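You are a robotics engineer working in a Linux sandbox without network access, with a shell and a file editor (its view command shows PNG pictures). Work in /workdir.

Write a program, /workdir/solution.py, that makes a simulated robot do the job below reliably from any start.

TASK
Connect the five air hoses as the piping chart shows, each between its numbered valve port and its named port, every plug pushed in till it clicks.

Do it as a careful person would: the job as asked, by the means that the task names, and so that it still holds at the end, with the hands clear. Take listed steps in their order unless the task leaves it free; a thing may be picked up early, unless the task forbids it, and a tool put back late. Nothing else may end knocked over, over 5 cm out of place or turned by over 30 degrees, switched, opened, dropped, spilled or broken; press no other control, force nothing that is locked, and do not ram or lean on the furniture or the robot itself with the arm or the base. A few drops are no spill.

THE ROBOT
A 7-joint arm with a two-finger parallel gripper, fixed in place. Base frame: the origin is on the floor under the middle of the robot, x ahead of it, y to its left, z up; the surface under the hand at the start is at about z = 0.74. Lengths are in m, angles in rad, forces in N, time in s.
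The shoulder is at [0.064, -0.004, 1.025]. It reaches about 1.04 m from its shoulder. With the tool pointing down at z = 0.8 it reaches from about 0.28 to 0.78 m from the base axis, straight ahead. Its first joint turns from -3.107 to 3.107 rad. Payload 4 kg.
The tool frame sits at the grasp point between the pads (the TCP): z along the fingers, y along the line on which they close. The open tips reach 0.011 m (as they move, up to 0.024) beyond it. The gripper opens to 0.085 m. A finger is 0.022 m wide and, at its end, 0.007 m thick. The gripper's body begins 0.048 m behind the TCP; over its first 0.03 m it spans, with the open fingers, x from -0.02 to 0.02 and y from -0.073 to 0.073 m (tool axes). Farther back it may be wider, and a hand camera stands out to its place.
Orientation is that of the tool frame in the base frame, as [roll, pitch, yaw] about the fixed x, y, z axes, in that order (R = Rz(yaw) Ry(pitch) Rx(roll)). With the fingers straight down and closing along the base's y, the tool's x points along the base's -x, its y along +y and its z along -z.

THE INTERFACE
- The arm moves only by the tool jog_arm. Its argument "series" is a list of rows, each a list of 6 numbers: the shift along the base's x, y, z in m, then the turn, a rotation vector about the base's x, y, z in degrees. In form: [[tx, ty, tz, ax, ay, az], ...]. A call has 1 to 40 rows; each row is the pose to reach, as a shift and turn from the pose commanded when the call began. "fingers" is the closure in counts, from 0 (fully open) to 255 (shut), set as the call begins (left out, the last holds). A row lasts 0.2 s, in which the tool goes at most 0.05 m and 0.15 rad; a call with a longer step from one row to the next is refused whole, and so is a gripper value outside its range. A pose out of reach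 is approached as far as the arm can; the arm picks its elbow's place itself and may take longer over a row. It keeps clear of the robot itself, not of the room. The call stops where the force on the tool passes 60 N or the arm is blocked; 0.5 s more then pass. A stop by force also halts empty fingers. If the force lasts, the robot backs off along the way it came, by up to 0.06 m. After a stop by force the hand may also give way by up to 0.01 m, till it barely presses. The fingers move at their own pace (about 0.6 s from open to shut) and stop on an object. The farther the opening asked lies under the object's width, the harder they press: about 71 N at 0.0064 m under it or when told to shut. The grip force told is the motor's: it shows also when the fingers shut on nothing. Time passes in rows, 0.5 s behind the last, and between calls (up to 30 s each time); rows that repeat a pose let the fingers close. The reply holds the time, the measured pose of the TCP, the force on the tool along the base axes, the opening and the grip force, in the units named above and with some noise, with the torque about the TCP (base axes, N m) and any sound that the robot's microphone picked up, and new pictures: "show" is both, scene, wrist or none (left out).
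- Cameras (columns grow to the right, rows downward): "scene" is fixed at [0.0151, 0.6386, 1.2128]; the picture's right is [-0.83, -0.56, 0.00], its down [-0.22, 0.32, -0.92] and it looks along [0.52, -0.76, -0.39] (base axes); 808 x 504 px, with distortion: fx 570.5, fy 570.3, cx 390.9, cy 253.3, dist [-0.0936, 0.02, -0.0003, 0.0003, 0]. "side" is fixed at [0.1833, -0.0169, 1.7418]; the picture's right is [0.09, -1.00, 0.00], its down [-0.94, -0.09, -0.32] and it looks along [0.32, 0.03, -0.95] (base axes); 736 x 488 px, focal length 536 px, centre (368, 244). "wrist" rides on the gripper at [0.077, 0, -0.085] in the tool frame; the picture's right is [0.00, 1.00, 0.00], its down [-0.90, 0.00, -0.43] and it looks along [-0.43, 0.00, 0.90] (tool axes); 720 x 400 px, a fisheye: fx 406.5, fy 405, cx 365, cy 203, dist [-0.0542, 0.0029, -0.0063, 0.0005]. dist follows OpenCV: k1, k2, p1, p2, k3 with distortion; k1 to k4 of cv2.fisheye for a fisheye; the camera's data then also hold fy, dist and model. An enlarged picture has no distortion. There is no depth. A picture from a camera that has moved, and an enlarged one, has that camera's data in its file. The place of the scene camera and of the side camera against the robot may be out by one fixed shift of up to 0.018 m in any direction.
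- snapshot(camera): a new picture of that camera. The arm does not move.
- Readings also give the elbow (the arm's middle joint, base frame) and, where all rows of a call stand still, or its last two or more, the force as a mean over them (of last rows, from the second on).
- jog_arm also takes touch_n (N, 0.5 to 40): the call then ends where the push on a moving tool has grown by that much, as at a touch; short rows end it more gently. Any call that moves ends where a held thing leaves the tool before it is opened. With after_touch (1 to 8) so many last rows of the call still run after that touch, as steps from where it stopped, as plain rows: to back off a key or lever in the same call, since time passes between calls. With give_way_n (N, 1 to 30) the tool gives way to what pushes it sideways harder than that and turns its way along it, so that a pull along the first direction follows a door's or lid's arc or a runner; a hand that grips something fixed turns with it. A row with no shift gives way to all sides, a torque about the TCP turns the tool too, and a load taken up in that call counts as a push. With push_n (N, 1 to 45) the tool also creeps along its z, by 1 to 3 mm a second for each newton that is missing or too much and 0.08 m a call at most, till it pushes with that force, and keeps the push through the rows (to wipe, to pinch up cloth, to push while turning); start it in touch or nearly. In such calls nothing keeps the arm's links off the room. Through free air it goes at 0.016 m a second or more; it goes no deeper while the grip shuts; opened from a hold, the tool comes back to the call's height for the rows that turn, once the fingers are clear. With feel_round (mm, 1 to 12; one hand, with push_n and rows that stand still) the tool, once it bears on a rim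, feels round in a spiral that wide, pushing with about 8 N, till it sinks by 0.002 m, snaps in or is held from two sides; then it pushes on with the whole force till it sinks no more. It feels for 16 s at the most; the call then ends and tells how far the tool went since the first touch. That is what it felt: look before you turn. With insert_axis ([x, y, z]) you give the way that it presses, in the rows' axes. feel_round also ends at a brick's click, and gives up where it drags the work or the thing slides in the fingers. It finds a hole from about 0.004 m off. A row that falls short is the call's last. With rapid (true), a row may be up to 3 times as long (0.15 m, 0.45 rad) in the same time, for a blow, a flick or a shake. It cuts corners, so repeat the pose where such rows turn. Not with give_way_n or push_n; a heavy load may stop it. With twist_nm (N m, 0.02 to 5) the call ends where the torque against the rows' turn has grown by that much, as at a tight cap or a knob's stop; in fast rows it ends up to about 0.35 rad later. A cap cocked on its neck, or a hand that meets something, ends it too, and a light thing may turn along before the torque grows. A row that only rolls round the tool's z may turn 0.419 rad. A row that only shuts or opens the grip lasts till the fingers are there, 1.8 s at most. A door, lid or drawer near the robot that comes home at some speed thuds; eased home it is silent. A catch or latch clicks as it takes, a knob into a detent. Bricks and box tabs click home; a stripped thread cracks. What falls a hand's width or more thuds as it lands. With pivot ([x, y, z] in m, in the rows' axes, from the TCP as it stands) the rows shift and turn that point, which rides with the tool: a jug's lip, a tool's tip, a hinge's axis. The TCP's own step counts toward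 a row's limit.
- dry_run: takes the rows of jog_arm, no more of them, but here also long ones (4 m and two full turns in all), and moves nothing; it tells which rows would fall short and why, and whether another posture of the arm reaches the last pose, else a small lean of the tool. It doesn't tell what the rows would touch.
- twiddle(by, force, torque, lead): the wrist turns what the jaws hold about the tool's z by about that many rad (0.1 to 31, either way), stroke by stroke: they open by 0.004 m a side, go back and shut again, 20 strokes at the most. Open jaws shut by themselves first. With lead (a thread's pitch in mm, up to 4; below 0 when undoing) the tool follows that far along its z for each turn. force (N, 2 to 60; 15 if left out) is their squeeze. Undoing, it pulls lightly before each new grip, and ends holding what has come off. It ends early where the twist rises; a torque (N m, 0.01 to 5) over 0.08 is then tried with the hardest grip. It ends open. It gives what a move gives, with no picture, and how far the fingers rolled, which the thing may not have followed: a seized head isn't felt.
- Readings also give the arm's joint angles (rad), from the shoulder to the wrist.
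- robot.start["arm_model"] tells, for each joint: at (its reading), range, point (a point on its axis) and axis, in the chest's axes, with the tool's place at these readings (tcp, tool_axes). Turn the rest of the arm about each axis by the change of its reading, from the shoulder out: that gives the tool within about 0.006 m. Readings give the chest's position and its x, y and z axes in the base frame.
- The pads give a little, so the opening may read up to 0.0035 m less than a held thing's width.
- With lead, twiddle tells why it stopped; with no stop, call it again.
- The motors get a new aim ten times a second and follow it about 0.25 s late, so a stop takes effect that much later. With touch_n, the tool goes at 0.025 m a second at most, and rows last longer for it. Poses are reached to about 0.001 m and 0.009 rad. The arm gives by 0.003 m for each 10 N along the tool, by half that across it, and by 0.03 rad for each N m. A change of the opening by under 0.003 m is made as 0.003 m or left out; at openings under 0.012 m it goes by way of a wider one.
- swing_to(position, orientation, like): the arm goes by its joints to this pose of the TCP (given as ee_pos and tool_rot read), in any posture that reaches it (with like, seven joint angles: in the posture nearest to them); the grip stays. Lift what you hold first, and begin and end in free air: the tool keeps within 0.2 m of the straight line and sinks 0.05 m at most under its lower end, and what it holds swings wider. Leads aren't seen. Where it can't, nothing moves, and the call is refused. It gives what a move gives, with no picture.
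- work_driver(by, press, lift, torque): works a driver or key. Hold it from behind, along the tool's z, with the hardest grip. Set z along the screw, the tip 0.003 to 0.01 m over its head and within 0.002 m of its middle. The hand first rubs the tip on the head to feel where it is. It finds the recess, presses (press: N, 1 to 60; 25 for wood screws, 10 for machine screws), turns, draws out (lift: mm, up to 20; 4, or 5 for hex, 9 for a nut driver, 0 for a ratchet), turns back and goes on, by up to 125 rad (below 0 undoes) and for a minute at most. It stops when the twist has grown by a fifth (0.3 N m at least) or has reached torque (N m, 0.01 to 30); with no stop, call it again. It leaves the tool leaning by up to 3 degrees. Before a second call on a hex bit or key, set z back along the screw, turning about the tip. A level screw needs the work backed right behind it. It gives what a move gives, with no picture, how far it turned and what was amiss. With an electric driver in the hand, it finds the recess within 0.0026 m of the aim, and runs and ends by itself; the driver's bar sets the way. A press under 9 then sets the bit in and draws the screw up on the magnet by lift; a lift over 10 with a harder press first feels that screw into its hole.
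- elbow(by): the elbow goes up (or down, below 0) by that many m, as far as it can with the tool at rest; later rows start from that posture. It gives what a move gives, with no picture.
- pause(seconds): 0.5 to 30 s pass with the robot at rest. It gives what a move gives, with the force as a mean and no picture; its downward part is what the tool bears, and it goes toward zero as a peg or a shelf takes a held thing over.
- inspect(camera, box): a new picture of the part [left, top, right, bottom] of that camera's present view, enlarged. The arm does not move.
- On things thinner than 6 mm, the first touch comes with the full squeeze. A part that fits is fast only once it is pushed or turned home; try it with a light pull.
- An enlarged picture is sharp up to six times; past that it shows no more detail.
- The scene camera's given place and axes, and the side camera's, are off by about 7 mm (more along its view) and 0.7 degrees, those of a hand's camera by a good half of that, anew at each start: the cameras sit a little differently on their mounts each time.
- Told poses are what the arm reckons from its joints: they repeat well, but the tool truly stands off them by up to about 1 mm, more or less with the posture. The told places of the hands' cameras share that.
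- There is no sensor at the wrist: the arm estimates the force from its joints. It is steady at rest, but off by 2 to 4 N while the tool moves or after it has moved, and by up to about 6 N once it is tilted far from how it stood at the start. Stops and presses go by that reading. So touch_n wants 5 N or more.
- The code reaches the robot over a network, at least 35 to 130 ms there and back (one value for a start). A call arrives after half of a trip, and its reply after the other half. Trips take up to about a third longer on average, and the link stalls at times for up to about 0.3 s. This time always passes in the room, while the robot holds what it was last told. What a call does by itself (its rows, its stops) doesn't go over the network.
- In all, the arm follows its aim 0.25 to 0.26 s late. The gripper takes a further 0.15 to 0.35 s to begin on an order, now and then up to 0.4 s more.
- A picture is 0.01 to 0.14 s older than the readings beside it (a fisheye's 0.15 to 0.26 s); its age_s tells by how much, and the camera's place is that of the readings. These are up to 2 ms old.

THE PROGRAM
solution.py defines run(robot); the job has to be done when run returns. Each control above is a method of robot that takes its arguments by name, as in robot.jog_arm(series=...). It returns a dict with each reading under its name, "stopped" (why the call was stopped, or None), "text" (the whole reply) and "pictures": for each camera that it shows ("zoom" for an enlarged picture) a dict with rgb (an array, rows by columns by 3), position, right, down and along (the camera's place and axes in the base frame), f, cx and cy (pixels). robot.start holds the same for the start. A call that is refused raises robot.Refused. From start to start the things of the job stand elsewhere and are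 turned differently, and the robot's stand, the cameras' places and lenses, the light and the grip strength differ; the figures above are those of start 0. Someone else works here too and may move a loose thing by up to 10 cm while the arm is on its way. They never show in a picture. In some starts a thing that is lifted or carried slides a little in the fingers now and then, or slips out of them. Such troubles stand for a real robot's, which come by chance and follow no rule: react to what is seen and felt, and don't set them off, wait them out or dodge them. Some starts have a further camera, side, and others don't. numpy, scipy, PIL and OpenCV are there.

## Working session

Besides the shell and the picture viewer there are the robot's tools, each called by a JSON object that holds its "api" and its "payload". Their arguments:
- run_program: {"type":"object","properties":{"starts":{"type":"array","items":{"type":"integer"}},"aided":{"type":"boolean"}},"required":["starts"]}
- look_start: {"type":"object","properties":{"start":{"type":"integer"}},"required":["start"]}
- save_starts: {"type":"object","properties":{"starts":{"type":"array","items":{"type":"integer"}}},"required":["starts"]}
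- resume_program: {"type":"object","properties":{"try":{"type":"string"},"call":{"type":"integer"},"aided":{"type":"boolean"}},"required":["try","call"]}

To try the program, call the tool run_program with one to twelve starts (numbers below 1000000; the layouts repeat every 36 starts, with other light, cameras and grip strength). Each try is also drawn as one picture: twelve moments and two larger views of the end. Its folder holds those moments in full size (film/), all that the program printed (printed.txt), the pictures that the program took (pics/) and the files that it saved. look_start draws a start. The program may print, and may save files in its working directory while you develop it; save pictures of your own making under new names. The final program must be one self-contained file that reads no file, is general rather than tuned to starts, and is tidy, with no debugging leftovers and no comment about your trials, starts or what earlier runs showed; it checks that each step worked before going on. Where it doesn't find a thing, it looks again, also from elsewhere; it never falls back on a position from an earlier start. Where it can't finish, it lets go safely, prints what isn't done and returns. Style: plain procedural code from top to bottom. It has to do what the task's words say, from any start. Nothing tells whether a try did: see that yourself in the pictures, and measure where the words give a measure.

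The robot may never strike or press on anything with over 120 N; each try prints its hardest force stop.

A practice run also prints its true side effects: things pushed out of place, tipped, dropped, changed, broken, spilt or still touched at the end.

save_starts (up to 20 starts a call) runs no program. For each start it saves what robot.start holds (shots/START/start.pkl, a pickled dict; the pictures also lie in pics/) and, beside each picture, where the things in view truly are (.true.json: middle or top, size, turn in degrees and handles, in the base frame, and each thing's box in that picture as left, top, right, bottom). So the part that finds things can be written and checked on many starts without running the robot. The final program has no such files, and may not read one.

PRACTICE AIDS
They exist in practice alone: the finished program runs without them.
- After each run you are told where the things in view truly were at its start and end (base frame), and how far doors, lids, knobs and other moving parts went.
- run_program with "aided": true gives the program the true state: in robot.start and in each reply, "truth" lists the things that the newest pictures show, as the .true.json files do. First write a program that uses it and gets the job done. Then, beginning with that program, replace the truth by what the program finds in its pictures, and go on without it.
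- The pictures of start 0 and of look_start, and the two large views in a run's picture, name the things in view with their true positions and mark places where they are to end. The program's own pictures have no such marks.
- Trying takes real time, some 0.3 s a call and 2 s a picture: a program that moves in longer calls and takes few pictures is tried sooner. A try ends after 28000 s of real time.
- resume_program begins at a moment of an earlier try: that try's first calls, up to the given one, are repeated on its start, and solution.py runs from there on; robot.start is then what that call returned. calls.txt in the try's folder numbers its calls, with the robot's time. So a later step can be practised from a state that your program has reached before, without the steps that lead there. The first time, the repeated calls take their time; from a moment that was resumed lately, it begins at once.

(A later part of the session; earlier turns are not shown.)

View /workdir/tmp/a.png

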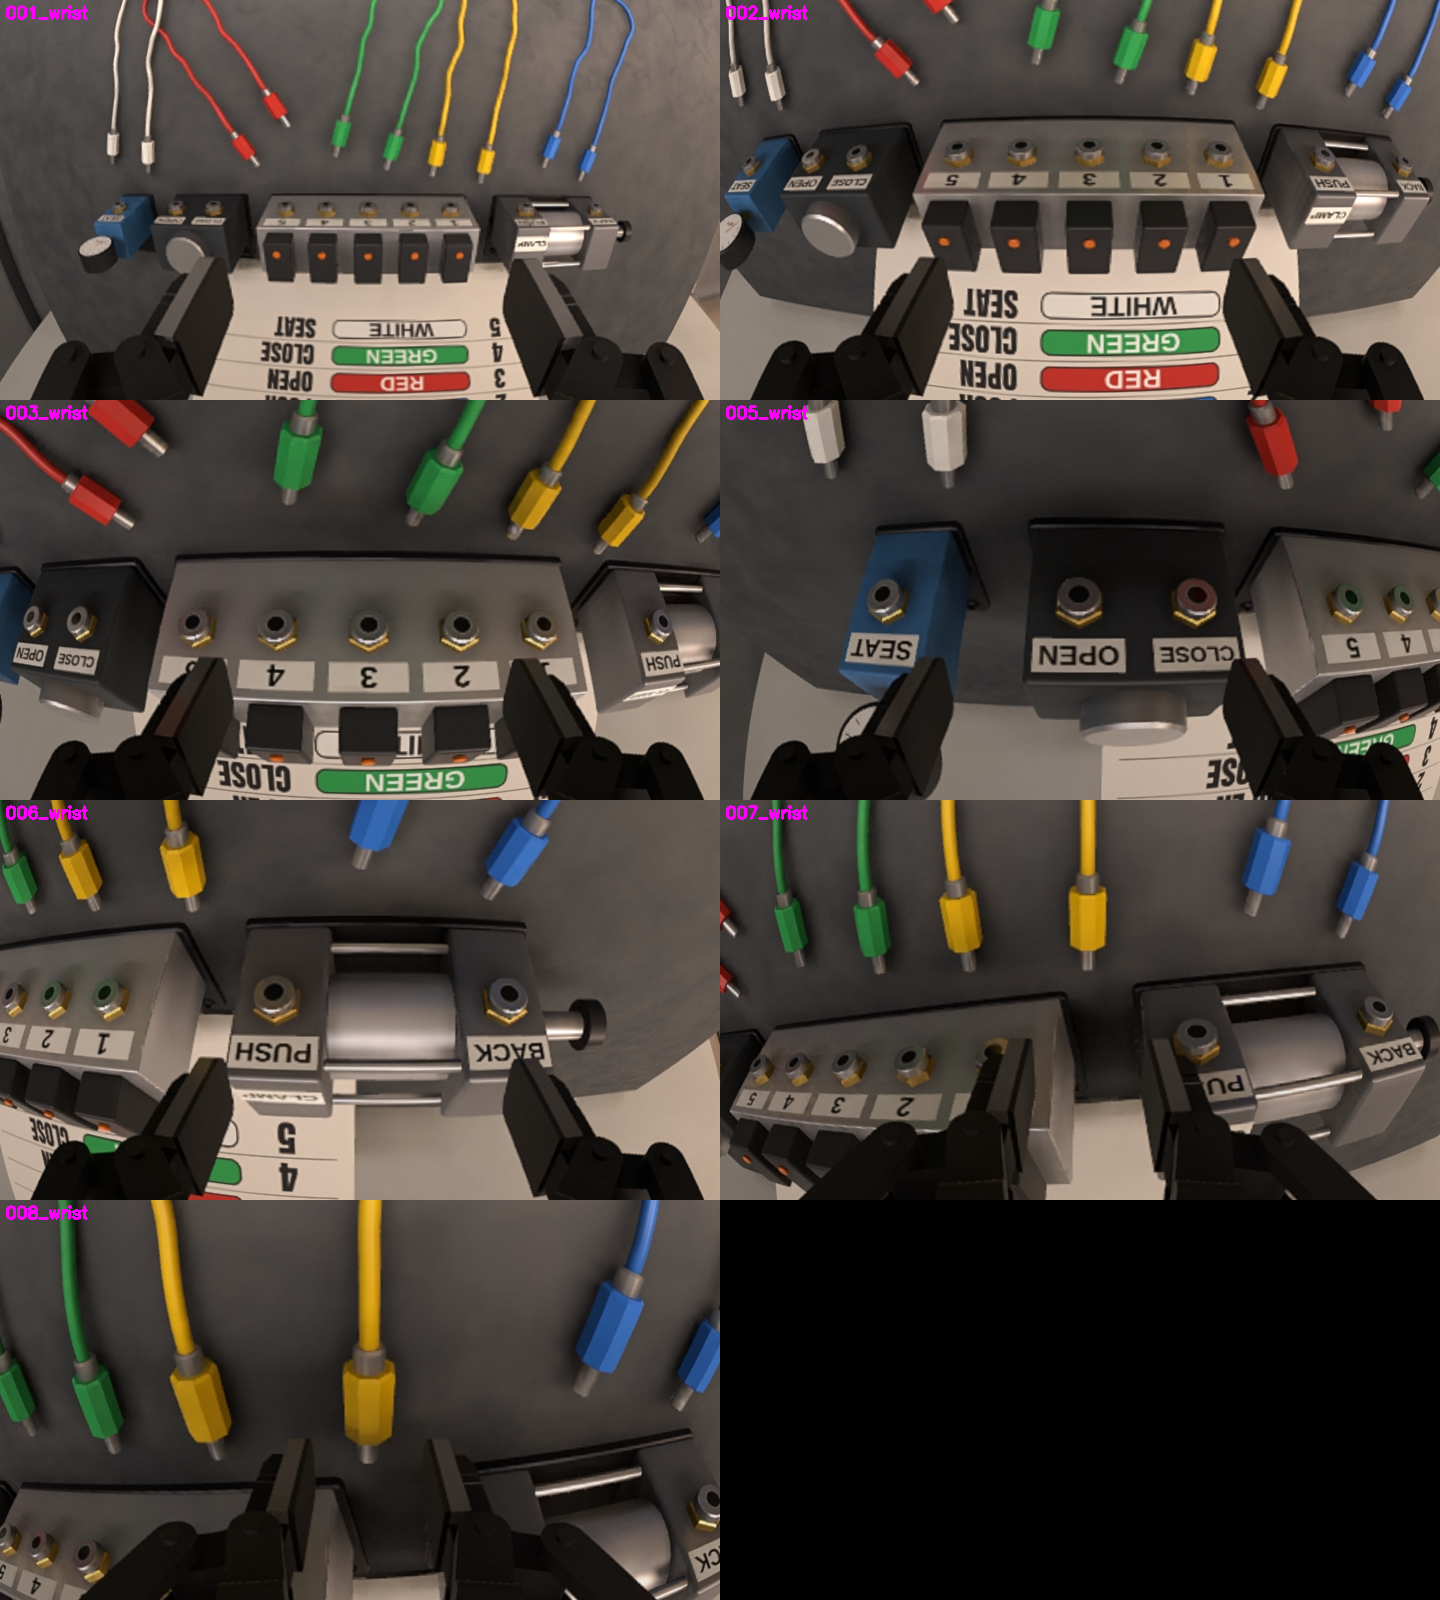

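View /workdir/tmp/b.png

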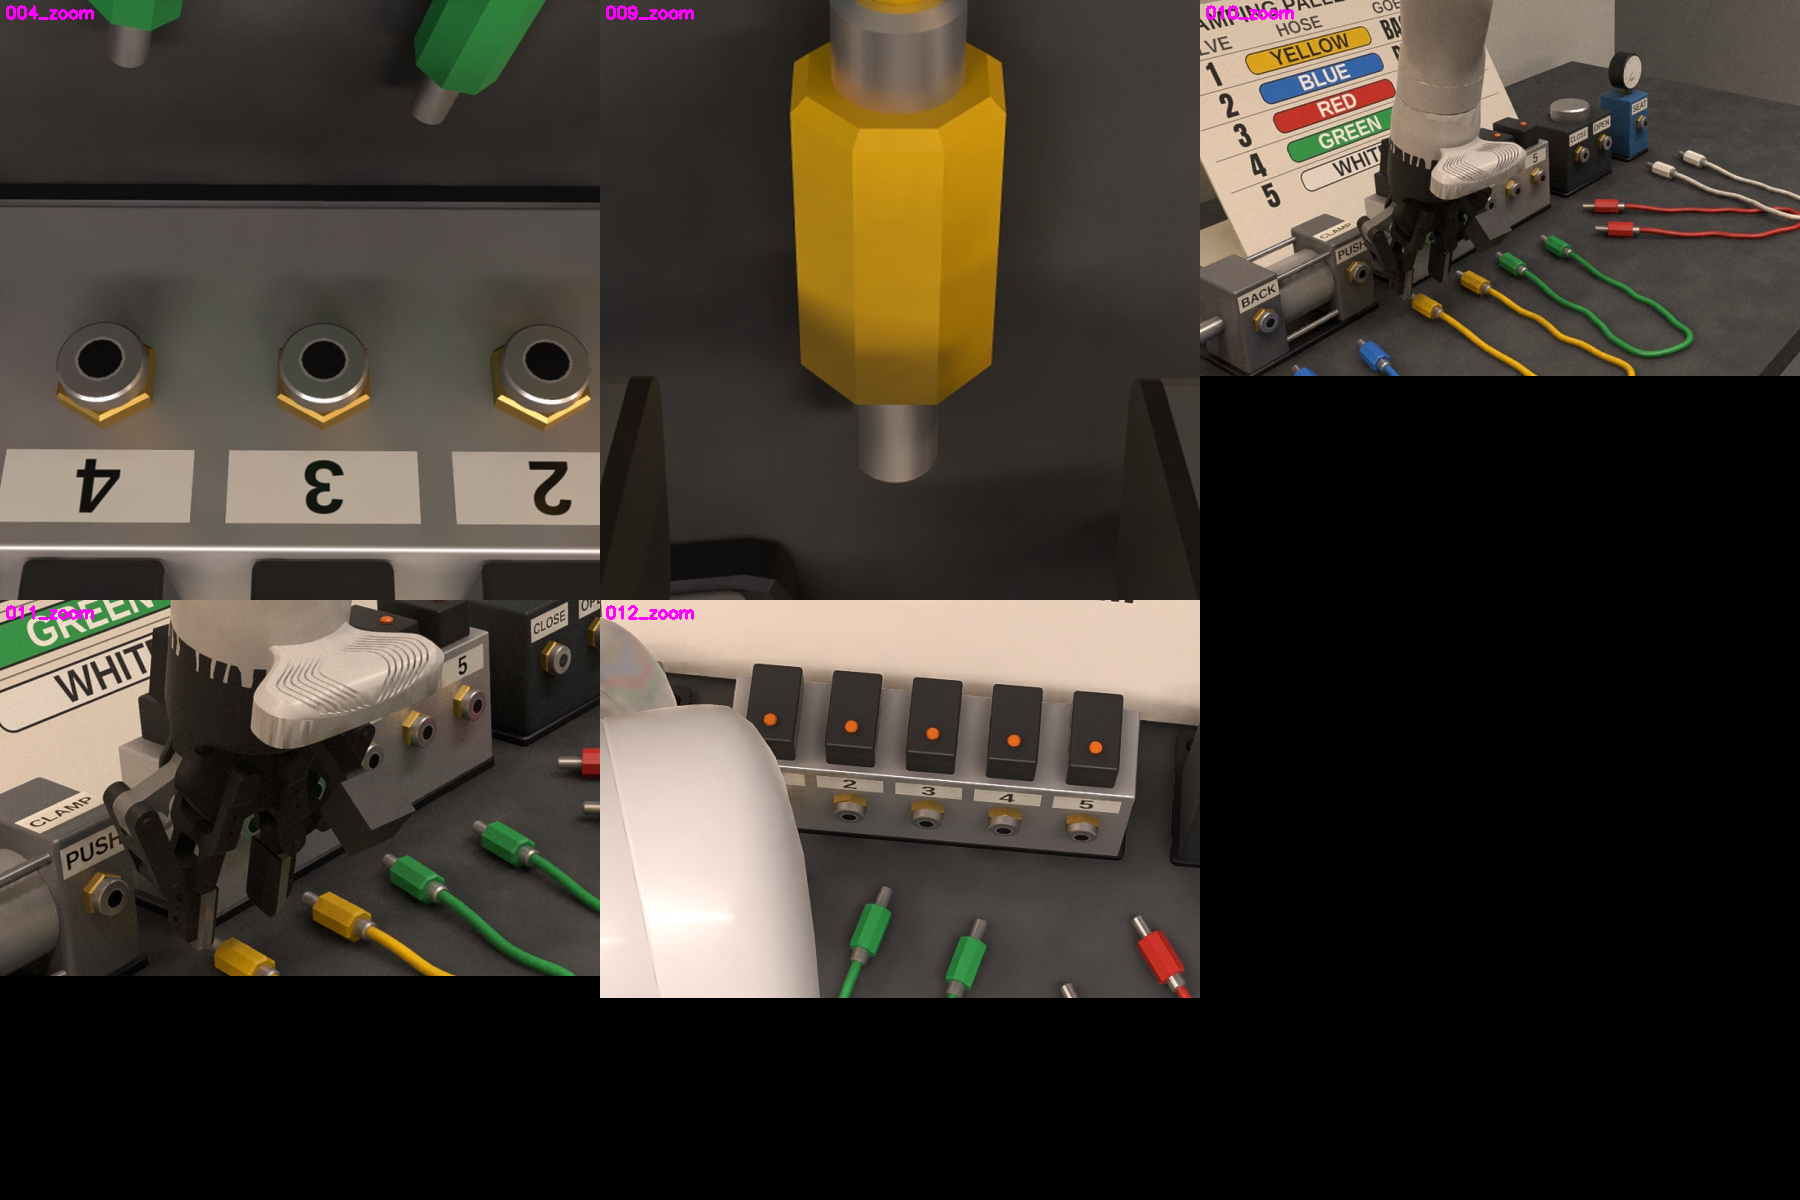

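```bash
cd /workdir; cat > tmp/lib.py <<'E'
import json,cv2,numpy as np
def load(base):
    p=json.load(open(base+'.json'))
    for k in ('position','right','down','along','dist'):
        if k in p: p[k]=np.array(p[k],float)
    p['rgb']=cv2.imread(base+'.png')[:,:,::-1].copy()
    return p
def axes(p): return np.array([p['right'],p['down'],p['along']])
def project(p,X):
    c=(np.asarray(X,float)-p['position'])@axes(p).T
    x,y=c[...,0]/c[...,2],c[...,1]/c[...,2]
    m=p.get('model')
    if m=='fisheye':
        r=np.hypot(x,y)+1e-12; t=np.arctan(r); k=p['dist']
        s=t*(1+k[0]*t**2+k[1]*t**4+k[2]*t**6+k[3]*t**8)/r
        x,y=x*s,y*s
    elif m:
        k=p['dist']; r2=x*x+y*y; s=1+k[0]*r2+k[1]*r2**2+k[4]*r2**3
        x,y=x*s+2*k[2]*x*y+k[3]*(r2+2*x*x),y*s+k[2]*(r2+2*y*y)+2*k[3]*x*y
    return np.stack([x*p['f']+p['cx'],y*p.get('fy',p['f'])+p['cy']],-1)
def rays(p,uv):
    uv=np.asarray(uv,float).reshape(-1,1,2)
    K=np.array([[p['f'],0,p['cx']],[0,p.get('fy',p['f']),p['cy']],[0,0,1]])
    m=p.get('model')
    if m=='fisheye': n=cv2.fisheye.undistortPoints(uv,K,p['dist'][:4])
    elif m: n=cv2.undistortPoints(uv,K,p['dist'])
    else: n=cv2.undistortPoints(uv,K,None)
    d=np.c_[n.reshape(-1,2),np.ones(len(n))]@axes(p)
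    return d/np.linalg.norm(d,axis=1,keepdims=True)
def tri(obs):
    A=np.zeros((3,3));b=np.zeros(3)
    for p,uv in obs:
        d=rays(p,uv)[0];M=np.eye(3)-np.outer(d,d);A+=M;b+=M@p['position']
    X=np.linalg.solve(A,b)
    return X,[np.round(project(p,X)-uv,1) for p,uv in obs]
def onz(p,uv,z):
    d=rays(p,uv);return p['position']+d*((z-p['position'][2])/d[:,2:3])
E
cat > tmp/t1.py <<'E'
import sys;sys.path.insert(0,'tmp')
from lib import *
np.set_printoptions(precision=4,suppress=True)
L=lambda n:load('runs/003_start0/pics/'+n)
w1,w2,w3,w5,w6,w7=[L('00%d_wrist'%i) for i in (1,2,3,5,6,7)]
O={'5':[(w1,(286,207)),(w2,(237,148)),(w3,(195,223)),(w5,(631,197))],
'4':[(w1,(326,207)),(w2,(300,146)),(w3,(276,223)),(w5,(683,198))],
'3':[(w1,(368,207)),(w2,(368,146)),(w3,(369,224)),(w7,(126,261))],
'2':[(w1,(410,207)),(w2,(437,146)),(w3,(460,224)),(w6,(51,193)),(w7,(189,256))],
'1':[(w1,(451,207)),(w2,(501,148)),(w3,(542,224)),(w6,(104,191))],
'PUSH':[(w2,(605,155)),(w3,(663,223)),(w6,(273,192)),(w7,(477,231))],
'BACK':[(w2,(685,162)),(w6,(510,192)),(w7,(655,208))],
'CLOSE':[(w2,(136,152)),(w3,(76,219)),(w5,(476,195))],
'OPEN':[(w2,(90,156)),(w3,(31,219)),(w5,(358,194))],
'SEAT':[(w1,(122,205)),(w5,(162,195))],
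'dot3':[(w1,(368,256)),(w2,(369,244)),(w3,(369,361))],
'dot4':[(w1,(322,256)),(w2,(294,243)),(w3,(275,358))],
'lab3':[(w3,(328,261)),(w2,(339,172))],
'lab3b':[(w3,(329,290)),(w2,(339,187))],
}
for k,o in O.items(): print(k,*tri(o))
z=L('009_zoom');print(z['rgb'].shape,{k:v for k,v in z.items() if k!='rgb'})
s=z['rgb'].shape[1]/600
for n,uv,h in [('top front L',(255,405),.756),('top front R',(339,405),.756),('top back L',(253,152),.756),('top back R',(341,152),.756),('top back end',(298,128),.7552),('tip',(298,482),.7515),('stemL',(257,440),.748),('stemR',(338,440),.748),('sideL',(192,130),.7513),('sideR',(406,130),.7513),('ferL',(230,50),.748),('ferR',(366,50),.748),('fer top',(298,35),.753)]:
    print(n,onz(z,np.array(uv)*s,h)[0])
E
python3 tmp/t1.py
```

```text
5 [ 0.6136 -0.0864  0.7898] [array([-0.7, -1.9]), array([1.3, 1.2]), array([1. , 1.7]), array([-1.4,  0.1])]
4 [ 0.6136 -0.0422  0.7896] [array([-0.7, -1.9]), array([0.9, 1.3]), array([1.7, 2.5]), array([-1.3, -0.6])]
3 [0.6145 0.0028 0.7885] [array([-1.1, -1.6]), array([0.2, 0.6]), array([0.9, 0.7]), array([1.7, 1.5])]
2 [0.613  0.048  0.7892] [array([-1.5, -2.5]), array([-1.4,  0. ]), array([2. , 0.1]), array([1. , 2.8]), array([2.7, 1.9])]
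1 [0.6127 0.0935 0.79  ] [array([-1.5, -2.4]), array([-1.6,  0.1]), array([ 2.3, -0. ]), array([3.7, 5. ])]
PUSH [0.6109 0.1828 0.7918] [array([-0.9, -2.1]), array([ 0.6, -1.1]), array([1.8, 4.2]), array([-0.7,  1.4])]
BACK [0.6123 0.2835 0.7908] [array([-1.9, -1.8]), array([1. , 4.3]), array([ 2. , -0.6])]
CLOSE [ 0.6117 -0.1725  0.7896] [array([-0.5,  0.3]), array([0.4, 0.7]), array([ 0.3, -1.7])]
OPEN [ 0.6124 -0.2224  0.7896] [array([-0.2,  0.5]), array([-0.1, -0.5]), array([ 0.5, -0.2])]
SEAT [ 0.6157 -0.3117  0.7865] [array([-2.3,  0.1]), array([ 6. , -2.4])]
dot3 [0.6392 0.003  0.8515] [array([-0.7,  0. ]), array([ 0.2, -0.1]), array([1.2, 0. ])]
dot4 [ 0.639  -0.0427  0.8513] [array([-1.3, -0.4]), array([-0.3,  0.3]), array([3. , 0.1])]
lab3 [ 0.6233 -0.0169  0.8041] [array([1.3, 0.1]), array([-0.9, -0.1])]
lab3b [ 0.6224 -0.0161  0.8193] [array([1., 0.]), array([-0.7, -0. ])]
(720, 720, 3) {'position': array([0.4863, 0.1519, 0.8521]), 'right': array([0.1408, 0.99  , 0.0015]), 'down': array([ 0.7544, -0.1083,  0.6475]), 'along': array([ 0.6412, -0.09  , -0.7621]), 'f': 2027.1, 'cx': 333.6, 'cy': 270.7, 'age_s': 0.17}
top front L [0.586 0.136 0.756]
top front R [0.587  0.1428 0.756 ]
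top back L [0.56   0.1397 0.756 ]
top back R [0.5609 0.146  0.756 ]
top back end [0.5589 0.1432 0.7552]
tip [0.6011 0.1375 0.7515]
stemL [0.5989 0.1341 0.748 ]
stemR [0.5999 0.1414 0.748 ]
sideL [0.5609 0.135  0.7513]
sideR [0.5632 0.1508 0.7513]
ferL [0.5564 0.1385 0.748 ]
ferR [0.5579 0.1485 0.748 ]
fer top [0.5525 0.1441 0.753 ]
```

```bash
cd /workdir; cat > tmp/t2.py <<'E'
import json,glob,collections
c=collections.Counter()
for f in glob.glob('shots/*/pics/*.true.json'):
    for t in json.load(open(f))['things']:
        if 'size' in t: c[(t['name'].split()[-1],tuple(t['size']))]+=1
print(c)
E
python3 tmp/t2.py
mkdir -p src; cat > src/a_base.py <<'E'
import cv2
import numpy as np
from scipy import ndimage
from scipy.optimize import least_squares
from scipy.spatial.transform import Rotation

UP = np.array([0.0, 0.0, 1.0])
TABLE_Z = 0.74
CAMERA_IN_TOOL = np.array([0.077, 0.0, -0.085])
CAMERA_VIEW_IN_TOOL = np.array([-0.43, 0.0, 0.903])


def unit(v):
    return v / np.linalg.norm(v, axis=-1, keepdims=True)


def heading(yaw):
    return np.array([np.cos(yaw), np.sin(yaw), 0.0])


def yaw_of(v):
    return np.arctan2(v[1], v[0])


def wrap(angle):
    return (angle + np.pi) % (2 * np.pi) - np.pi


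def tool_rotation(yaw, lean):
    """Fingers down and leaning forward by lean, the camera behind them, facing yaw."""
    return Rotation.from_euler("yz", [np.pi - lean, yaw])


def camera_of(picture, mount):
    """A picture of the hand's camera, with its pose corrected by the mount's error."""
    axes = np.array([picture["right"], picture["down"], picture["along"]], float)
    axes = Rotation.from_matrix(axes).as_matrix()
    view = dict(picture)
    view["origin"] = np.array(picture["position"], float) + mount[:3] @ axes
    view["axes"] = Rotation.from_rotvec(mount[3:]).as_matrix().T @ axes
    return view


def project(view, points):
    local = (np.asarray(points, float) - view["origin"]) @ view["axes"].T
    across = np.hypot(local[..., 0], local[..., 1]) + 1e-12
    if view.get("model") == "fisheye":
        t = np.minimum(np.arctan2(across, local[..., 2]), 1.3)
        k = view["dist"]
        scale = t * (1 + k[0] * t**2 + k[1] * t**4 + k[2] * t**6 + k[3] * t**8) / across
    else:
        scale = 1 / np.maximum(local[..., 2], 1e-4)
    return np.stack([local[..., 0] * scale * view["f"] + view["cx"],
                     local[..., 1] * scale * view.get("fy", view["f"]) + view["cy"]], -1)


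def rays(view, pixels):
    pixels = np.asarray(pixels, float).reshape(-1, 2)
    flat = (pixels - [view["cx"], view["cy"]]) / [view["f"], view.get("fy", view["f"])]
    if view.get("model") == "fisheye":
        flat = cv2.fisheye.undistortPoints(flat[:, None], np.eye(3), np.array(view["dist"][:4], float))[:, 0]
    return unit(np.c_[flat, np.ones(len(flat))] @ view["axes"])


def on_plane(view, pixels, point, normal):
    way = rays(view, pixels)
    return view["origin"] + way * (((point - view["origin"]) @ normal) / (way @ normal))[:, None]


def sample(image, pixels, outside=0):
    pixels = pixels.astype(np.float32)
    return cv2.remap(image, pixels[..., 0], pixels[..., 1], cv2.INTER_LINEAR,
                     borderMode=cv2.BORDER_CONSTANT, borderValue=outside)


def move(job, position, rotation, step=0.04, **options):
    pose = job["pose"]
    shift = np.asarray(position) - pose[0]
    turn = (rotation * pose[1].inv()).as_rotvec()
    count = int(1.5 * max(np.linalg.norm(shift) / step, np.linalg.norm(turn) / 0.13)) + 1
    part = np.linspace(0, 1, count + 1)[1:]
    part = np.r_[3 * part**2 - 2 * part**3, 1, 1]
    rows = part[:, None] * np.r_[shift, np.degrees(turn)]
    reply = job["robot"].jog_arm(series=rows.tolist(), **options)
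    job["pose"] = (np.array(reply["ee_pos"]), Rotation.from_euler("xyz", reply["tool_rot"]))
    return reply


def find_buttons(view):
    """The row of five orange buttons on the valves: its middle and the way into the ports."""
    hsv = cv2.cvtColor(view["rgb"], cv2.COLOR_RGB2HSV)
    orange = (hsv[..., 0] >= 5) & (hsv[..., 0] <= 17) & (hsv[..., 1] > 130) & (hsv[..., 2] > 70)
    count, _, stats, middles = cv2.connectedComponentsWithStats(orange.astype(np.uint8))
    keep = [i for i in range(1, count) if 4 <= stats[i, 4] <= 150 and stats[i, 4] > 0.5 * stats[i, 2] * stats[i, 3]]
    if len(keep) < 5:
        return None
    spots = on_plane(view, middles[keep], (TABLE_Z + 0.111) * UP, UP)
    best = None
    for first in spots:
        for last in spots:
            if abs(np.linalg.norm(last - first) - 0.18) > 0.015:
                continue
            wanted = first + np.linspace(0, 1, 5)[:, None] * (last - first)
            miss = np.linalg.norm(wanted[:, None] - spots, axis=2).min(1).max()
            if miss < 0.005 and (best is None or miss < best[0]):
                best = (miss, wanted[2], unit(np.cross(last - first, UP)))
    if best is None:
        return None
    return best[1], best[2] * np.sign(best[2] @ best[1])
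E
cat src/a_base.py > solution.py; cat >> solution.py <<'E'

def run(robot):
    r = robot.start
    job = dict(robot=robot, pose=(np.array(r["ee_pos"]), Rotation.from_euler("xyz", r["tool_rot"])))
    mount = np.zeros(6)
    a0 = yaw_of(job["pose"][0])
    for da in (0, -np.sign(a0) * 0.6, np.sign(a0) * 0.6):
        a = a0 + da
        o = move(job, heading(a) * 0.47 + 1.10 * UP, tool_rotation(a, 0.2), show="wrist")
        f = find_buttons(camera_of(o["pictures"]["wrist"], mount))
        print(a, f)
        if f: break
    mid, u = f
    yaw = yaw_of(u); v = np.cross(UP, u)
    O = mid - 0.025 * u; O[2] = 0.79
    def look(T, y, lean, d):
        R = tool_rotation(yaw + y, lean)
        o = move(job, T - d * R.apply(CAMERA_VIEW_IN_TOOL) - R.apply(CAMERA_IN_TOOL), R, show="wrist")
        print(o["time_s"], o["ee_pos"], o["joint angles"], o["stopped"])
        return o
    o = look(O, 0, 0.25, 0.33)
    f = find_buttons(camera_of(o["pictures"]["wrist"], mount)); print(f)
    if f:
        mid, u = f
        yaw = yaw_of(u); v = np.cross(UP, u)
        O = mid - 0.025 * u; O[2] = 0.79
    for vv, y, lean, d in [(0.22, 0, 0.45, 0.22), (0.2, 0.45, 0.3, 0.24), (0.14, -0.45, 0.35, 0.24), (0, 0, 0.5, 0.21), (0.0, 0.45, 0.3, 0.24), (-0.2, -0.45, 0.3, 0.26), (-0.25, 0, 0.45, 0.22), (-0.2, 0.4, 0.35, 0.26)]:
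        look(O + vv * v, y, lean, d)
    look(O + 0.2 * v - 0.15 * u, 0, -0.1, 0.33)
    look(O - 0.15 * u, 0, -0.1, 0.33)
    look(O - 0.2 * v - 0.15 * u, 0, -0.1, 0.33)
E
```

```text
Counter({('plug', (0.016, 0.016, 0.051)): 1080, ('chart', (0.42, 0.193, 0.265)): 9})
```

{"api": "run_program", "payload": {"starts": [0,1,3,7,14,26]}}

```text
start 0: the program ran to its end; ended at 40 s after 14 calls; force stops 0; side effects: none; picture: runs/004_start0/film.png
truly, at the start (base frame, m): yellow hose middle [0.449, 0.126, 0.744]; yellow plug middle [0.581, 0.138, 0.748], turned -98.0 degrees; yellow plug middle [0.573, 0.078, 0.748], turned -98.0 degrees; blue hose middle [0.442, 0.284, 0.744]; blue plug middle [0.575, 0.28, 0.748], turned -105.0 degrees; blue plug middle [0.56, 0.222, 0.748], turned -105.0 degrees; red hose middle [0.434, -0.195, 0.744]; red plug middle [0.517, -0.102, 0.748], turned -60.0 degrees; red plug middle [0.565, -0.143, 0.748], turned -57.0 degrees; green hose middle [0.433, 0.031, 0.744]; green plug middle [0.566, 0.027, 0.748], turned -105.0 degrees; green plug middle [0.551, -0.031, 0.748], turned -105.0 degrees; white hose middle [0.432, -0.284, 0.746]; white plug middle [0.566, -0.279, 0.748], turned -100.0 degrees; white plug middle [0.552, -0.337, 0.748], turned -105.0 degrees
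truly, at the end (base frame, m): yellow hose middle [0.449, 0.126, 0.744]; yellow plug middle [0.581, 0.138, 0.748], turned -98.0 degrees; yellow plug middle [0.573, 0.078, 0.748], turned -98.0 degrees; blue hose middle [0.442, 0.284, 0.744]; blue plug middle [0.575, 0.28, 0.748], turned -105.0 degrees; blue plug middle [0.56, 0.222, 0.748], turned -105.0 degrees; red hose middle [0.434, -0.195, 0.744]; red plug middle [0.517, -0.102, 0.748], turned -60.0 degrees; red plug middle [0.565, -0.143, 0.748], turned -57.0 degrees; green hose middle [0.433, 0.031, 0.744]; green plug middle [0.566, 0.027, 0.748], turned -105.0 degrees; green plug middle [0.551, -0.031, 0.748], turned -105.0 degrees; white hose middle [0.432, -0.284, 0.746]; white plug middle [0.566, -0.279, 0.748], turned -100.0 degrees; white plug middle [0.552, -0.337, 0.748], turned -105.0 degrees
0.7021632078690553 None
0.1021632078690553 (array([0.6386304 , 0.00320925, 0.851     ]), array([ 0.99999179, -0.00405165,  0.        ]))
8.3 [0.4985, 0.0037, 0.9802] [-0.335, 0.243, -0.421, 1.864, 0.157, 0.812, 2.986] None
(array([0.63974582, 0.00293433, 0.851     ]), array([ 0.99996498, -0.00836838,  0.        ]))
11.4 [0.5507, 0.2236, 0.8845] [0.466, 0.518, -0.133, 1.869, 0.716, 0.475, 1.962] None
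13.7 [0.559, 0.1764, 0.9084] [-0.154, 0.585, -0.707, 1.749, 0.579, 0.691, 2.761] None
16.9 [0.553, 0.1734, 0.9044] [0.312, 0.541, -0.284, 1.716, 0.628, 0.808, 1.724] None
19.4 [0.5527, 0.0039, 0.8754] [-0.187, 0.436, -0.26, 2.129, 0.967, 0.15, 2.176] None
21.7 [0.5566, -0.0241, 0.9086] [-0.866, 0.756, -1.168, 1.801, 0.819, 0.833, 2.985] None
25.0 [0.544, -0.1629, 0.9224] [-0.894, 0.588, -0.899, 1.789, 0.794, 0.803, 2.32] None
27.2 [0.5477, -0.2461, 0.8852] [-1.265, 0.82, -1.089, 1.815, 0.967, 0.618, 2.887] None
29.7 [0.5347, -0.2292, 0.9183] [-1.213, 1.513, -2.07, 1.651, 1.491, 1.709, 3.061] None
34.4 [0.4234, 0.2048, 1.0082] [-0.258, 0.981, -1.717, 1.52, 0.881, 1.737, 1.765] None
37.0 [0.4222, 0.0051, 1.0089] [-0.806, 0.967, -1.815, 1.681, 0.853, 1.765, 2.122] None
39.6 [0.4191, -0.1956, 1.0082] [-1.201, 1.012, -1.775, 1.546, 0.963, 1.847, 2.665] None

start 1: the program ran to its end; ended at 34 s after 13 calls; force stops 0; side effects: none; picture: runs/004_start1/film.png
truly, at the start (base frame, m): yellow hose middle [0.467, 0.266, 0.744]; yellow plug middle [0.595, 0.228, 0.748], turned -121.0 degrees; yellow plug middle [0.565, 0.176, 0.748], turned -121.0 degrees; blue hose middle [0.324, 0.328, 0.745]; blue plug middle [0.459, 0.349, 0.748], turned -96.0 degrees; blue plug middle [0.448, 0.287, 0.748], turned -89.0 degrees; red hose middle [0.416, 0.004, 0.747]; red plug middle [0.545, -0.033, 0.748], turned -120.0 degrees; red plug middle [0.514, -0.085, 0.748], turned -120.0 degrees; green hose middle [0.381, 0.026, 0.746]; green plug middle [0.484, 0.104, 0.748], turned -71.0 degrees; green plug middle [0.517, 0.048, 0.749], turned -67.0 degrees; white hose middle [0.456, -0.21, 0.744]; white plug middle [0.588, -0.217, 0.748], turned -106.0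 degrees; white plug middle [0.571, -0.275, 0.748], turned -106.0 degrees
truly, at the end (base frame, m): yellow hose middle [0.467, 0.266, 0.744]; yellow plug middle [0.595, 0.228, 0.748], turned -121.0 degrees; yellow plug middle [0.565, 0.176, 0.748], turned -121.0 degrees; blue hose middle [0.324, 0.328, 0.745]; blue plug middle [0.459, 0.349, 0.748], turned -96.0 degrees; blue plug middle [0.448, 0.287, 0.748], turned -89.0 degrees; red hose middle [0.416, 0.004, 0.747]; red plug middle [0.545, -0.033, 0.748], turned -120.0 degrees; red plug middle [0.514, -0.085, 0.748], turned -120.0 degrees; green hose middle [0.381, 0.026, 0.746]; green plug middle [0.484, 0.104, 0.748], turned -71.0 degrees; green plug middle [0.517, 0.048, 0.749], turned -67.0 degrees; white hose middle [0.456, -0.21, 0.744]; white plug middle [0.588, -0.217, 0.748], turned -106.0 degrees; white plug middle [0.571, -0.275, 0.748], turned -106.0 degrees
0.36748941173057603 (array([0.64085416, 0.04834129, 0.851     ]), array([ 0.99997054, -0.007676  ,  0.        ]))
4.3 [0.5004, 0.0496, 0.98] [-0.311, 0.276, -0.557, 1.845, 0.267, 0.836, 2.765] None
(array([0.6429713 , 0.04665396, 0.851     ]), array([ 0.99993443, -0.01145141,  0.        ]))
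7.3 [0.5553, 0.2675, 0.8845] [0.452, 0.579, -0.267, 1.772, 0.805, 0.583, 1.841] None
9.4 [0.5621, 0.2203, 0.9084] [-0.079, 0.639, -0.764, 1.688, 0.686, 0.752, 2.606] None
12.6 [0.5568, 0.2176, 0.9044] [0.332, 0.607, -0.384, 1.613, 0.684, 0.909, 1.628] None
14.9 [0.5567, 0.0479, 0.8763] [-0.061, 0.447, -0.267, 2.108, 1.115, 0.216, 1.916] None
17.2 [0.5592, 0.02, 0.9077] [-0.744, 0.714, -1.108, 1.817, 0.812, 0.789, 2.889] None
20.3 [0.5471, -0.119, 0.9227] [-0.742, 0.541, -0.805, 1.801, 0.73, 0.791, 2.264] None
22.4 [0.5499, -0.2024, 0.8846] [-1.145, 0.71, -0.96, 1.897, 0.892, 0.49, 2.833] None
24.5 [0.5376, -0.1848, 0.9189] [-1.272, 1.159, -1.656, 1.721, 1.182, 1.241, 3.054] None
29.0 [0.4273, 0.2492, 1.0083] [-0.124, 0.777, -1.353, 1.436, 0.661, 1.546, 1.939] None
31.6 [0.4248, 0.0494, 1.0088] [-0.731, 0.759, -1.564, 1.663, 0.682, 1.564, 2.238] None
34.1 [0.4217, -0.1508, 1.0082] [-1.161, 0.883, -1.649, 1.597, 0.834, 1.705, 2.649] None

start 3: the program ran to its end; ended at 40 s after 13 calls; force stops 0; side effects: none; picture: runs/004_start3/film.png
truly, at the start (base frame, m): yellow hose middle [0.299, 0.461, 0.744]; yellow plug middle [0.329, 0.597, 0.748], turned -15.0 degrees; yellow plug middle [0.378, 0.56, 0.748], turned -30.0 degrees; blue hose middle [0.105, 0.661, 0.744]; blue plug middle [0.218, 0.732, 0.748], turned -71.0 degrees; blue plug middle [0.238, 0.675, 0.748], turned -71.0 degrees; red hose middle [0.471, 0.325, 0.744]; red plug middle [0.54, 0.439, 0.748], turned -44.0 degrees; red plug middle [0.583, 0.397, 0.748], turned -44.0 degrees; green hose middle [0.346, 0.376, 0.744]; green plug middle [0.418, 0.489, 0.748], turned -47.0 degrees; green plug middle [0.458, 0.444, 0.748], turned -47.0 degrees; white hose middle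 [0.445, 0.154, 0.744]; white plug middle [0.51, 0.27, 0.748], turned -42.0 degrees; white plug middle [0.554, 0.23, 0.748], turned -42.0 degrees
truly, at the end (base frame, m): yellow hose middle [0.299, 0.461, 0.744]; yellow plug middle [0.329, 0.597, 0.748], turned -15.0 degrees; yellow plug middle [0.378, 0.56, 0.748], turned -30.0 degrees; blue hose middle [0.105, 0.661, 0.744]; blue plug middle [0.218, 0.732, 0.748], turned -71.0 degrees; blue plug middle [0.238, 0.675, 0.748], turned -71.0 degrees; red hose middle [0.471, 0.325, 0.744]; red plug middle [0.54, 0.439, 0.748], turned -44.0 degrees; red plug middle [0.583, 0.397, 0.748], turned -44.0 degrees; green hose middle [0.346, 0.376, 0.744]; green plug middle [0.418, 0.489, 0.748], turned -47.0 degrees; green plug middle [0.458, 0.444, 0.748], turned -47.0 degrees; white hose middle [0.445, 0.154, 0.744]; white plug middle [0.51, 0.27, 0.748], turned -42.0 degrees; white plug middle [0.554, 0.23, 0.748], turned -42.0 degrees
1.4160047652626793 (array([0.49489529, 0.55068244, 0.851     ]), array([ 0.70729345,  0.70692006, -0.        ]))
9.9 [0.3957, 0.452, 0.9798] [0.405, 0.684, -0.986, 1.442, 0.737, 1.129, 2.449] None
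(array([0.49038813, 0.55568394, 0.851     ]), array([ 0.7126094,  0.701561 , -0.       ]))
12.9 [0.2711, 0.6488, 0.8849] [1.016, 0.895, -0.702, 1.312, 1.061, 0.937, 1.899] None
15.1 [0.311, 0.6209, 0.9082] [0.763, 0.958, -0.958, 1.196, 0.901, 1.073, 2.658] None
18.3 [0.3083, 0.6147, 0.9045] [1.031, 0.916, -0.661, 1.114, 0.899, 1.206, 1.709] None
20.7 [0.4282, 0.4954, 0.8758] [0.543, 0.745, -0.698, 1.703, 1.169, 0.593, 2.002] None
23.0 [0.4508, 0.4776, 0.9079] [0.264, 0.991, -1.215, 1.405, 1.021, 1.08, 2.84] None
26.1 [0.5402, 0.3707, 0.9235] [0.211, 0.829, -0.965, 1.415, 0.953, 1.084, 2.129] None
28.4 [0.6014, 0.3146, 0.8841] [-0.127, 0.944, -1.1, 1.585, 1.126, 0.777, 2.62] None
30.4 [0.5809, 0.3174, 0.9184] [-0.171, 1.22, -1.606, 1.408, 1.264, 1.311, 3.054] None
35.0 [0.1946, 0.5452, 1.0086] [0.888, 1.011, -1.361, 0.918, 0.913, 1.805, 2.101] None
37.6 [0.3344, 0.4021, 1.0086] [0.372, 0.948, -1.48, 1.25, 0.874, 1.751, 2.278] None
40.2 [0.4754, 0.2603, 1.0081] [-0.007, 0.991, -1.545, 1.234, 0.962, 1.82, 2.644] None

start 7: the program ran to its end; ended at 38 s after 14 calls; force stops 0; side effects: none; picture: runs/004_start7/film.png
truly, at the start (base frame, m): yellow hose middle [0.411, -0.002, 0.746]; yellow plug middle [0.499, 0.095, 0.748], turned -53.0 degrees; yellow plug middle [0.536, 0.049, 0.748], turned -57.0 degrees; blue hose middle [0.293, 0.109, 0.743]; blue plug middle [0.426, 0.107, 0.748], turned -104.0 degrees; blue plug middle [0.412, 0.053, 0.749], turned -102.0 degrees; red hose middle [0.449, -0.313, 0.751]; red plug middle [0.535, -0.213, 0.748], turned -54.0 degrees; red plug middle [0.57, -0.261, 0.748], turned -54.0 degrees; green hose middle [0.409, -0.078, 0.744]; green plug middle [0.539, -0.048, 0.748], turned -88.0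 degrees; green plug middle [0.538, -0.108, 0.748], turned -91.0 degrees; white hose middle [0.36, -0.299, 0.744]; white plug middle [0.49, -0.325, 0.748], turned -114.0 degrees; white plug middle [0.465, -0.38, 0.748], turned -114.0 degrees
truly, at the end (base frame, m): yellow hose middle [0.411, -0.002, 0.746]; yellow plug middle [0.499, 0.095, 0.748], turned -53.0 degrees; yellow plug middle [0.536, 0.049, 0.748], turned -57.0 degrees; blue hose middle [0.293, 0.109, 0.743]; blue plug middle [0.426, 0.107, 0.748], turned -104.0 degrees; blue plug middle [0.412, 0.053, 0.749], turned -102.0 degrees; red hose middle [0.449, -0.313, 0.751]; red plug middle [0.535, -0.213, 0.748], turned -54.0 degrees; red plug middle [0.57, -0.261, 0.748], turned -54.0 degrees; green hose middle [0.409, -0.078, 0.744]; green plug middle [0.539, -0.048, 0.748], turned -88.0 degrees; green plug middle [0.538, -0.108, 0.748], turned -91.0 degrees; white hose middle [0.36, -0.299, 0.744]; white plug middle [0.49, -0.325, 0.748], turned -114.0 degrees; white plug middle [0.465, -0.38, 0.748], turned -114.0 degrees
-0.8430980202965797 None
-0.24309802029657968 (array([ 0.63682801, -0.10578579,  0.851     ]), array([ 0.99998109, -0.00614942,  0.        ]))
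8.1 [0.4964, -0.1046, 0.9806] [-0.035, 0.239, 0.305, 1.85, -0.197, 0.831, -2.705] None
(array([ 0.63908344, -0.10512027,  0.851     ]), array([ 9.99999788e-01, -6.51137321e-04, -0.00000000e+00]))
11.1 [0.5487, 0.1147, 0.884] [0.766, 0.473, 0.623, 2.056, -0.595, 0.288, -2.866] None
13.2 [0.5568, 0.0672, 0.9087] [0.41, 0.45, 0.473, 1.857, -0.534, 0.667, -2.311] None
16.4 [0.5515, 0.0652, 0.9048] [1.059, 0.724, 1.258, 1.897, -0.806, 0.775, -3.063] None
18.9 [0.5519, -0.1051, 0.8758] [-0.185, 0.44, 0.148, 2.101, -1.054, 0.236, -1.847] None
21.1 [0.5565, -0.1328, 0.9076] [-0.152, 0.508, 0.36, 1.738, -0.572, 0.82, -1.861] None
24.2 [0.5438, -0.2707, 0.9224] [-0.063, 0.567, 0.709, 1.684, -0.604, 0.782, -2.573] None
26.4 [0.5492, -0.3557, 0.8849] [-0.658, 0.656, 0.208, 1.59, -0.716, 0.71, -1.834] None
28.3 [0.536, -0.3385, 0.9191] [-0.681, 0.661, 0.188, 1.401, -0.527, 1.026, -1.649] None
33.0 [0.4211, 0.0956, 1.0076] [0.937, 0.349, 0.956, 1.705, -0.291, 1.34, -3.056] None
35.6 [0.4209, -0.1051, 1.009] [0.489, 0.384, 1.054, 1.695, -0.286, 1.347, -2.519] None
38.1 [0.4206, -0.3051, 1.0082] [-0.11, 0.599, 0.972, 1.386, -0.401, 1.456, -2.079] None

start 14: the program ran to its end; ended at 35 s after 13 calls; force stops 0; side effects: none; picture: runs/004_start14/film.png
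truly, at the start (base frame, m): yellow hose middle [0.317, 0.051, 0.744]; yellow plug middle [0.434, 0.116, 0.748], turned -63.0 degrees; yellow plug middle [0.447, 0.064, 0.748], turned -75.0 degrees; blue hose middle [0.404, 0.173, 0.744]; blue plug middle [0.492, 0.273, 0.748], turned -54.0 degrees; blue plug middle [0.527, 0.224, 0.748], turned -54.0 degrees; red hose middle [0.367, -0.124, 0.744]; red plug middle [0.5, -0.119, 0.748], turned -101.0 degrees; red plug middle [0.489, -0.178, 0.748], turned -101.0 degrees; green hose middle [0.356, -0.018, 0.745]; green plug middle [0.489, 0.0, 0.748], turned -90.0 degrees; green plug middle [0.481, -0.058, 0.748], turned -96.0 degrees; white hose middle [0.319, -0.31, 0.744]; white plug middle [0.441, -0.259, 0.748], turned -80.0 degrees; white plug middle [0.451, -0.318, 0.748], turned -80.0 degrees; piping chart middle [0.799, -0.073, 0.873], turned -93.0 degrees
truly, at the end (base frame, m): yellow hose middle [0.317, 0.051, 0.744]; yellow plug middle [0.434, 0.116, 0.748], turned -63.0 degrees; yellow plug middle [0.447, 0.064, 0.748], turned -75.0 degrees; blue hose middle [0.404, 0.173, 0.744]; blue plug middle [0.492, 0.273, 0.748], turned -54.0 degrees; blue plug middle [0.527, 0.224, 0.748], turned -54.0 degrees; red hose middle [0.367, -0.124, 0.744]; red plug middle [0.5, -0.119, 0.748], turned -101.0 degrees; red plug middle [0.489, -0.178, 0.748], turned -101.0 degrees; green hose middle [0.356, -0.018, 0.745]; green plug middle [0.489, 0.0, 0.748], turned -90.0 degrees; green plug middle [0.481, -0.058, 0.748], turned -96.0 degrees; white hose middle [0.319, -0.31, 0.744]; white plug middle [0.441, -0.259, 0.748], turned -80.0 degrees; white plug middle [0.451, -0.318, 0.748], turned -80.0 degrees
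0.05196766330209128 (array([ 0.58427334, -0.05166609,  0.851     ]), array([ 0.99999424, -0.00339495, -0.        ]))
3.9 [0.4433, -0.0516, 0.9801] [-1.257, 0.583, -1.595, 1.991, 0.782, 1.028, 2.499] None
(array([ 0.58953188, -0.04954946,  0.851     ]), array([ 0.99999672, -0.00256255, -0.        ]))
6.9 [0.4997, 0.1708, 0.8849] [-0.166, 0.59, -0.949, 2.08, 1.314, 0.744, 1.482] None
9.2 [0.508, 0.1223, 0.9078] [-0.602, 0.782, -1.339, 1.943, 1.073, 0.922, 2.382] None
12.5 [0.502, 0.1218, 0.9053] [-0.223, 0.6, -0.986, 1.923, 1.04, 0.981, 1.393] None
14.9 [0.5018, -0.0496, 0.8754] [-0.894, 0.559, -0.986, 2.255, 1.559, 0.405, 1.801] None
17.4 [0.5074, -0.0771, 0.9078] [-1.145, 0.902, -1.464, 1.925, 1.031, 0.976, 2.904] None
20.7 [0.4946, -0.216, 0.923] [-1.244, 0.707, -1.232, 1.861, 0.981, 0.916, 2.306] None
22.9 [0.4985, -0.2992, 0.8844] [-1.517, 0.99, -1.339, 1.84, 1.147, 0.787, 2.916] None
25.3 [0.4901, -0.2872, 0.909] [-1.326, 1.621, -2.19, 1.703, 1.569, 1.819, 3.068] None
29.9 [0.3715, 0.1511, 1.0087] [-0.466, 0.885, -1.777, 1.738, 0.768, 1.644, 1.766] None
32.6 [0.3716, -0.0489, 1.008] [-1.044, 0.955, -1.911, 1.822, 0.808, 1.751, 2.194] None
35.2 [0.37, -0.2494, 1.0084] [-1.375, 1.045, -1.84, 1.585, 0.988, 1.895, 2.784] None

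start 26: the program ran to its end; ended at 36 s after 13 calls; force stops 0; side effects: none; picture: runs/004_start26/film.png
truly, at the start (base frame, m): yellow hose middle [0.231, 0.429, 0.744]; yellow plug middle [0.215, 0.562, 0.748], turned -8.0 degrees; yellow plug middle [0.274, 0.553, 0.748], turned -9.0 degrees; blue hose middle [0.036, 0.669, 0.744]; blue plug middle [0.157, 0.725, 0.748], turned -78.0 degrees; blue plug middle [0.169, 0.666, 0.748], turned -78.0 degrees; red hose middle [0.326, 0.299, 0.744]; red plug middle [0.376, 0.422, 0.748], turned -35.0 degrees; red plug middle [0.425, 0.388, 0.748], turned -35.0 degrees; green hose middle [0.296, 0.364, 0.748]; green plug middle [0.315, 0.493, 0.748], turned -25.0 degrees; green plug middle [0.38, 0.471, 0.748], turned -24.0 degrees; white hose middle [0.46, 0.19, 0.744]; white plug middle [0.537, 0.298, 0.748], turned -48.0 degrees; white plug middle [0.577, 0.254, 0.748], turned -48.0 degrees
truly, at the end (base frame, m): yellow hose middle [0.231, 0.429, 0.744]; yellow plug middle [0.215, 0.562, 0.748], turned -8.0 degrees; yellow plug middle [0.274, 0.553, 0.748], turned -9.0 degrees; blue hose middle [0.036, 0.669, 0.744]; blue plug middle [0.157, 0.725, 0.748], turned -78.0 degrees; blue plug middle [0.169, 0.666, 0.748], turned -78.0 degrees; red hose middle [0.326, 0.299, 0.744]; red plug middle [0.376, 0.422, 0.748], turned -35.0 degrees; red plug middle [0.425, 0.388, 0.748], turned -35.0 degrees; green hose middle [0.296, 0.364, 0.748]; green plug middle [0.315, 0.493, 0.748], turned -25.0 degrees; green plug middle [0.38, 0.471, 0.748], turned -24.0 degrees; white hose middle [0.46, 0.19, 0.744]; white plug middle [0.537, 0.298, 0.748], turned -48.0 degrees; white plug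 middle [0.577, 0.254, 0.748], turned -48.0 degrees
0.49391597660837855 (array([0.42493904, 0.56698067, 0.851     ]), array([ 0.71151613,  0.70266976, -0.        ]))
5.6 [0.3242, 0.4677, 0.9802] [0.737, 0.501, -0.564, 1.531, 0.442, 0.991, 2.496] None
(array([0.42952995, 0.56295445, 0.851     ]), array([ 0.71138095,  0.70280662, -0.        ]))
8.4 [0.2109, 0.6571, 0.885] [1.295, 0.805, -0.326, 1.33, 0.75, 0.808, 1.969] None
10.6 [0.2502, 0.6266, 0.9077] [0.96, 0.822, -0.642, 1.271, 0.63, 0.929, 2.683] None
13.9 [0.2468, 0.6232, 0.905] [1.293, 0.829, -0.271, 1.143, 0.583, 1.103, 1.756] None
16.3 [0.3676, 0.5015, 0.8753] [0.911, 0.604, -0.274, 1.803, 0.888, 0.401, 2.047] None
18.5 [0.3908, 0.4841, 0.9078] [0.426, 0.773, -0.885, 1.525, 0.714, 0.86, 2.89] None
21.7 [0.4789, 0.3784, 0.9234] [0.447, 0.614, -0.578, 1.578, 0.651, 0.866, 2.183] None
23.9 [0.541, 0.3218, 0.8844] [0.059, 0.686, -0.731, 1.763, 0.798, 0.49, 2.7] None
26.0 [0.5202, 0.3257, 0.9192] [-0.166, 0.927, -1.279, 1.599, 0.944, 0.97, 3.056] None
30.6 [0.1337, 0.5517, 1.0083] [1.023, 0.881, -1.045, 0.958, 0.649, 1.67, 2.11] None
33.2 [0.2742, 0.4094, 1.0082] [0.48, 0.726, -1.15, 1.349, 0.581, 1.543, 2.335] None
35.8 [0.4145, 0.2673, 1.0085] [0.01, 0.724, -1.229, 1.412, 0.632, 1.56, 2.704] None
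```

```bash
cd /workdir; ls runs
```

```text
003_start0
004_start0
004_start1
004_start14
004_start26
004_start3
004_start7
```

```bash
cd /workdir; cat > tmp/t3.py <<'E'
import sys,glob;sys.path.insert(0,'tmp');sys.path.insert(0,'src')
from lib import load
from a_base import *
out=[]
for s in (0,1,3,7,14,26):
    fs=sorted(glob.glob(f'runs/004_start{s}/pics/*_wrist.png'))[-12:]
    V=[camera_of(load(f[:-4]),np.zeros(6)) for f in fs]
    mid,u=find_buttons(V[0]); v=np.cross(UP,u); O=mid-0.025*u;O[2]=0.79
    row=[]
    for k,(a,b) in ((1,(0.36,0.12)),(4,(0.12,-0.12)),(7,(-0.12,-0.40))):
        vv=np.arange(a,b,-0.0004); zz=np.arange(0.04,-0.02,-0.0004)
        G=O+vv[None,:,None]*v+zz[:,None,None]*UP
        row.append(sample(V[k]['rgb'],project(V[k],G)))
    out.append(np.hstack(row))
cv2.imwrite('tmp/a.png',np.vstack(out)[:,:,::-1])
E
python3 tmp/t3.py
```

```text
(no output)
```

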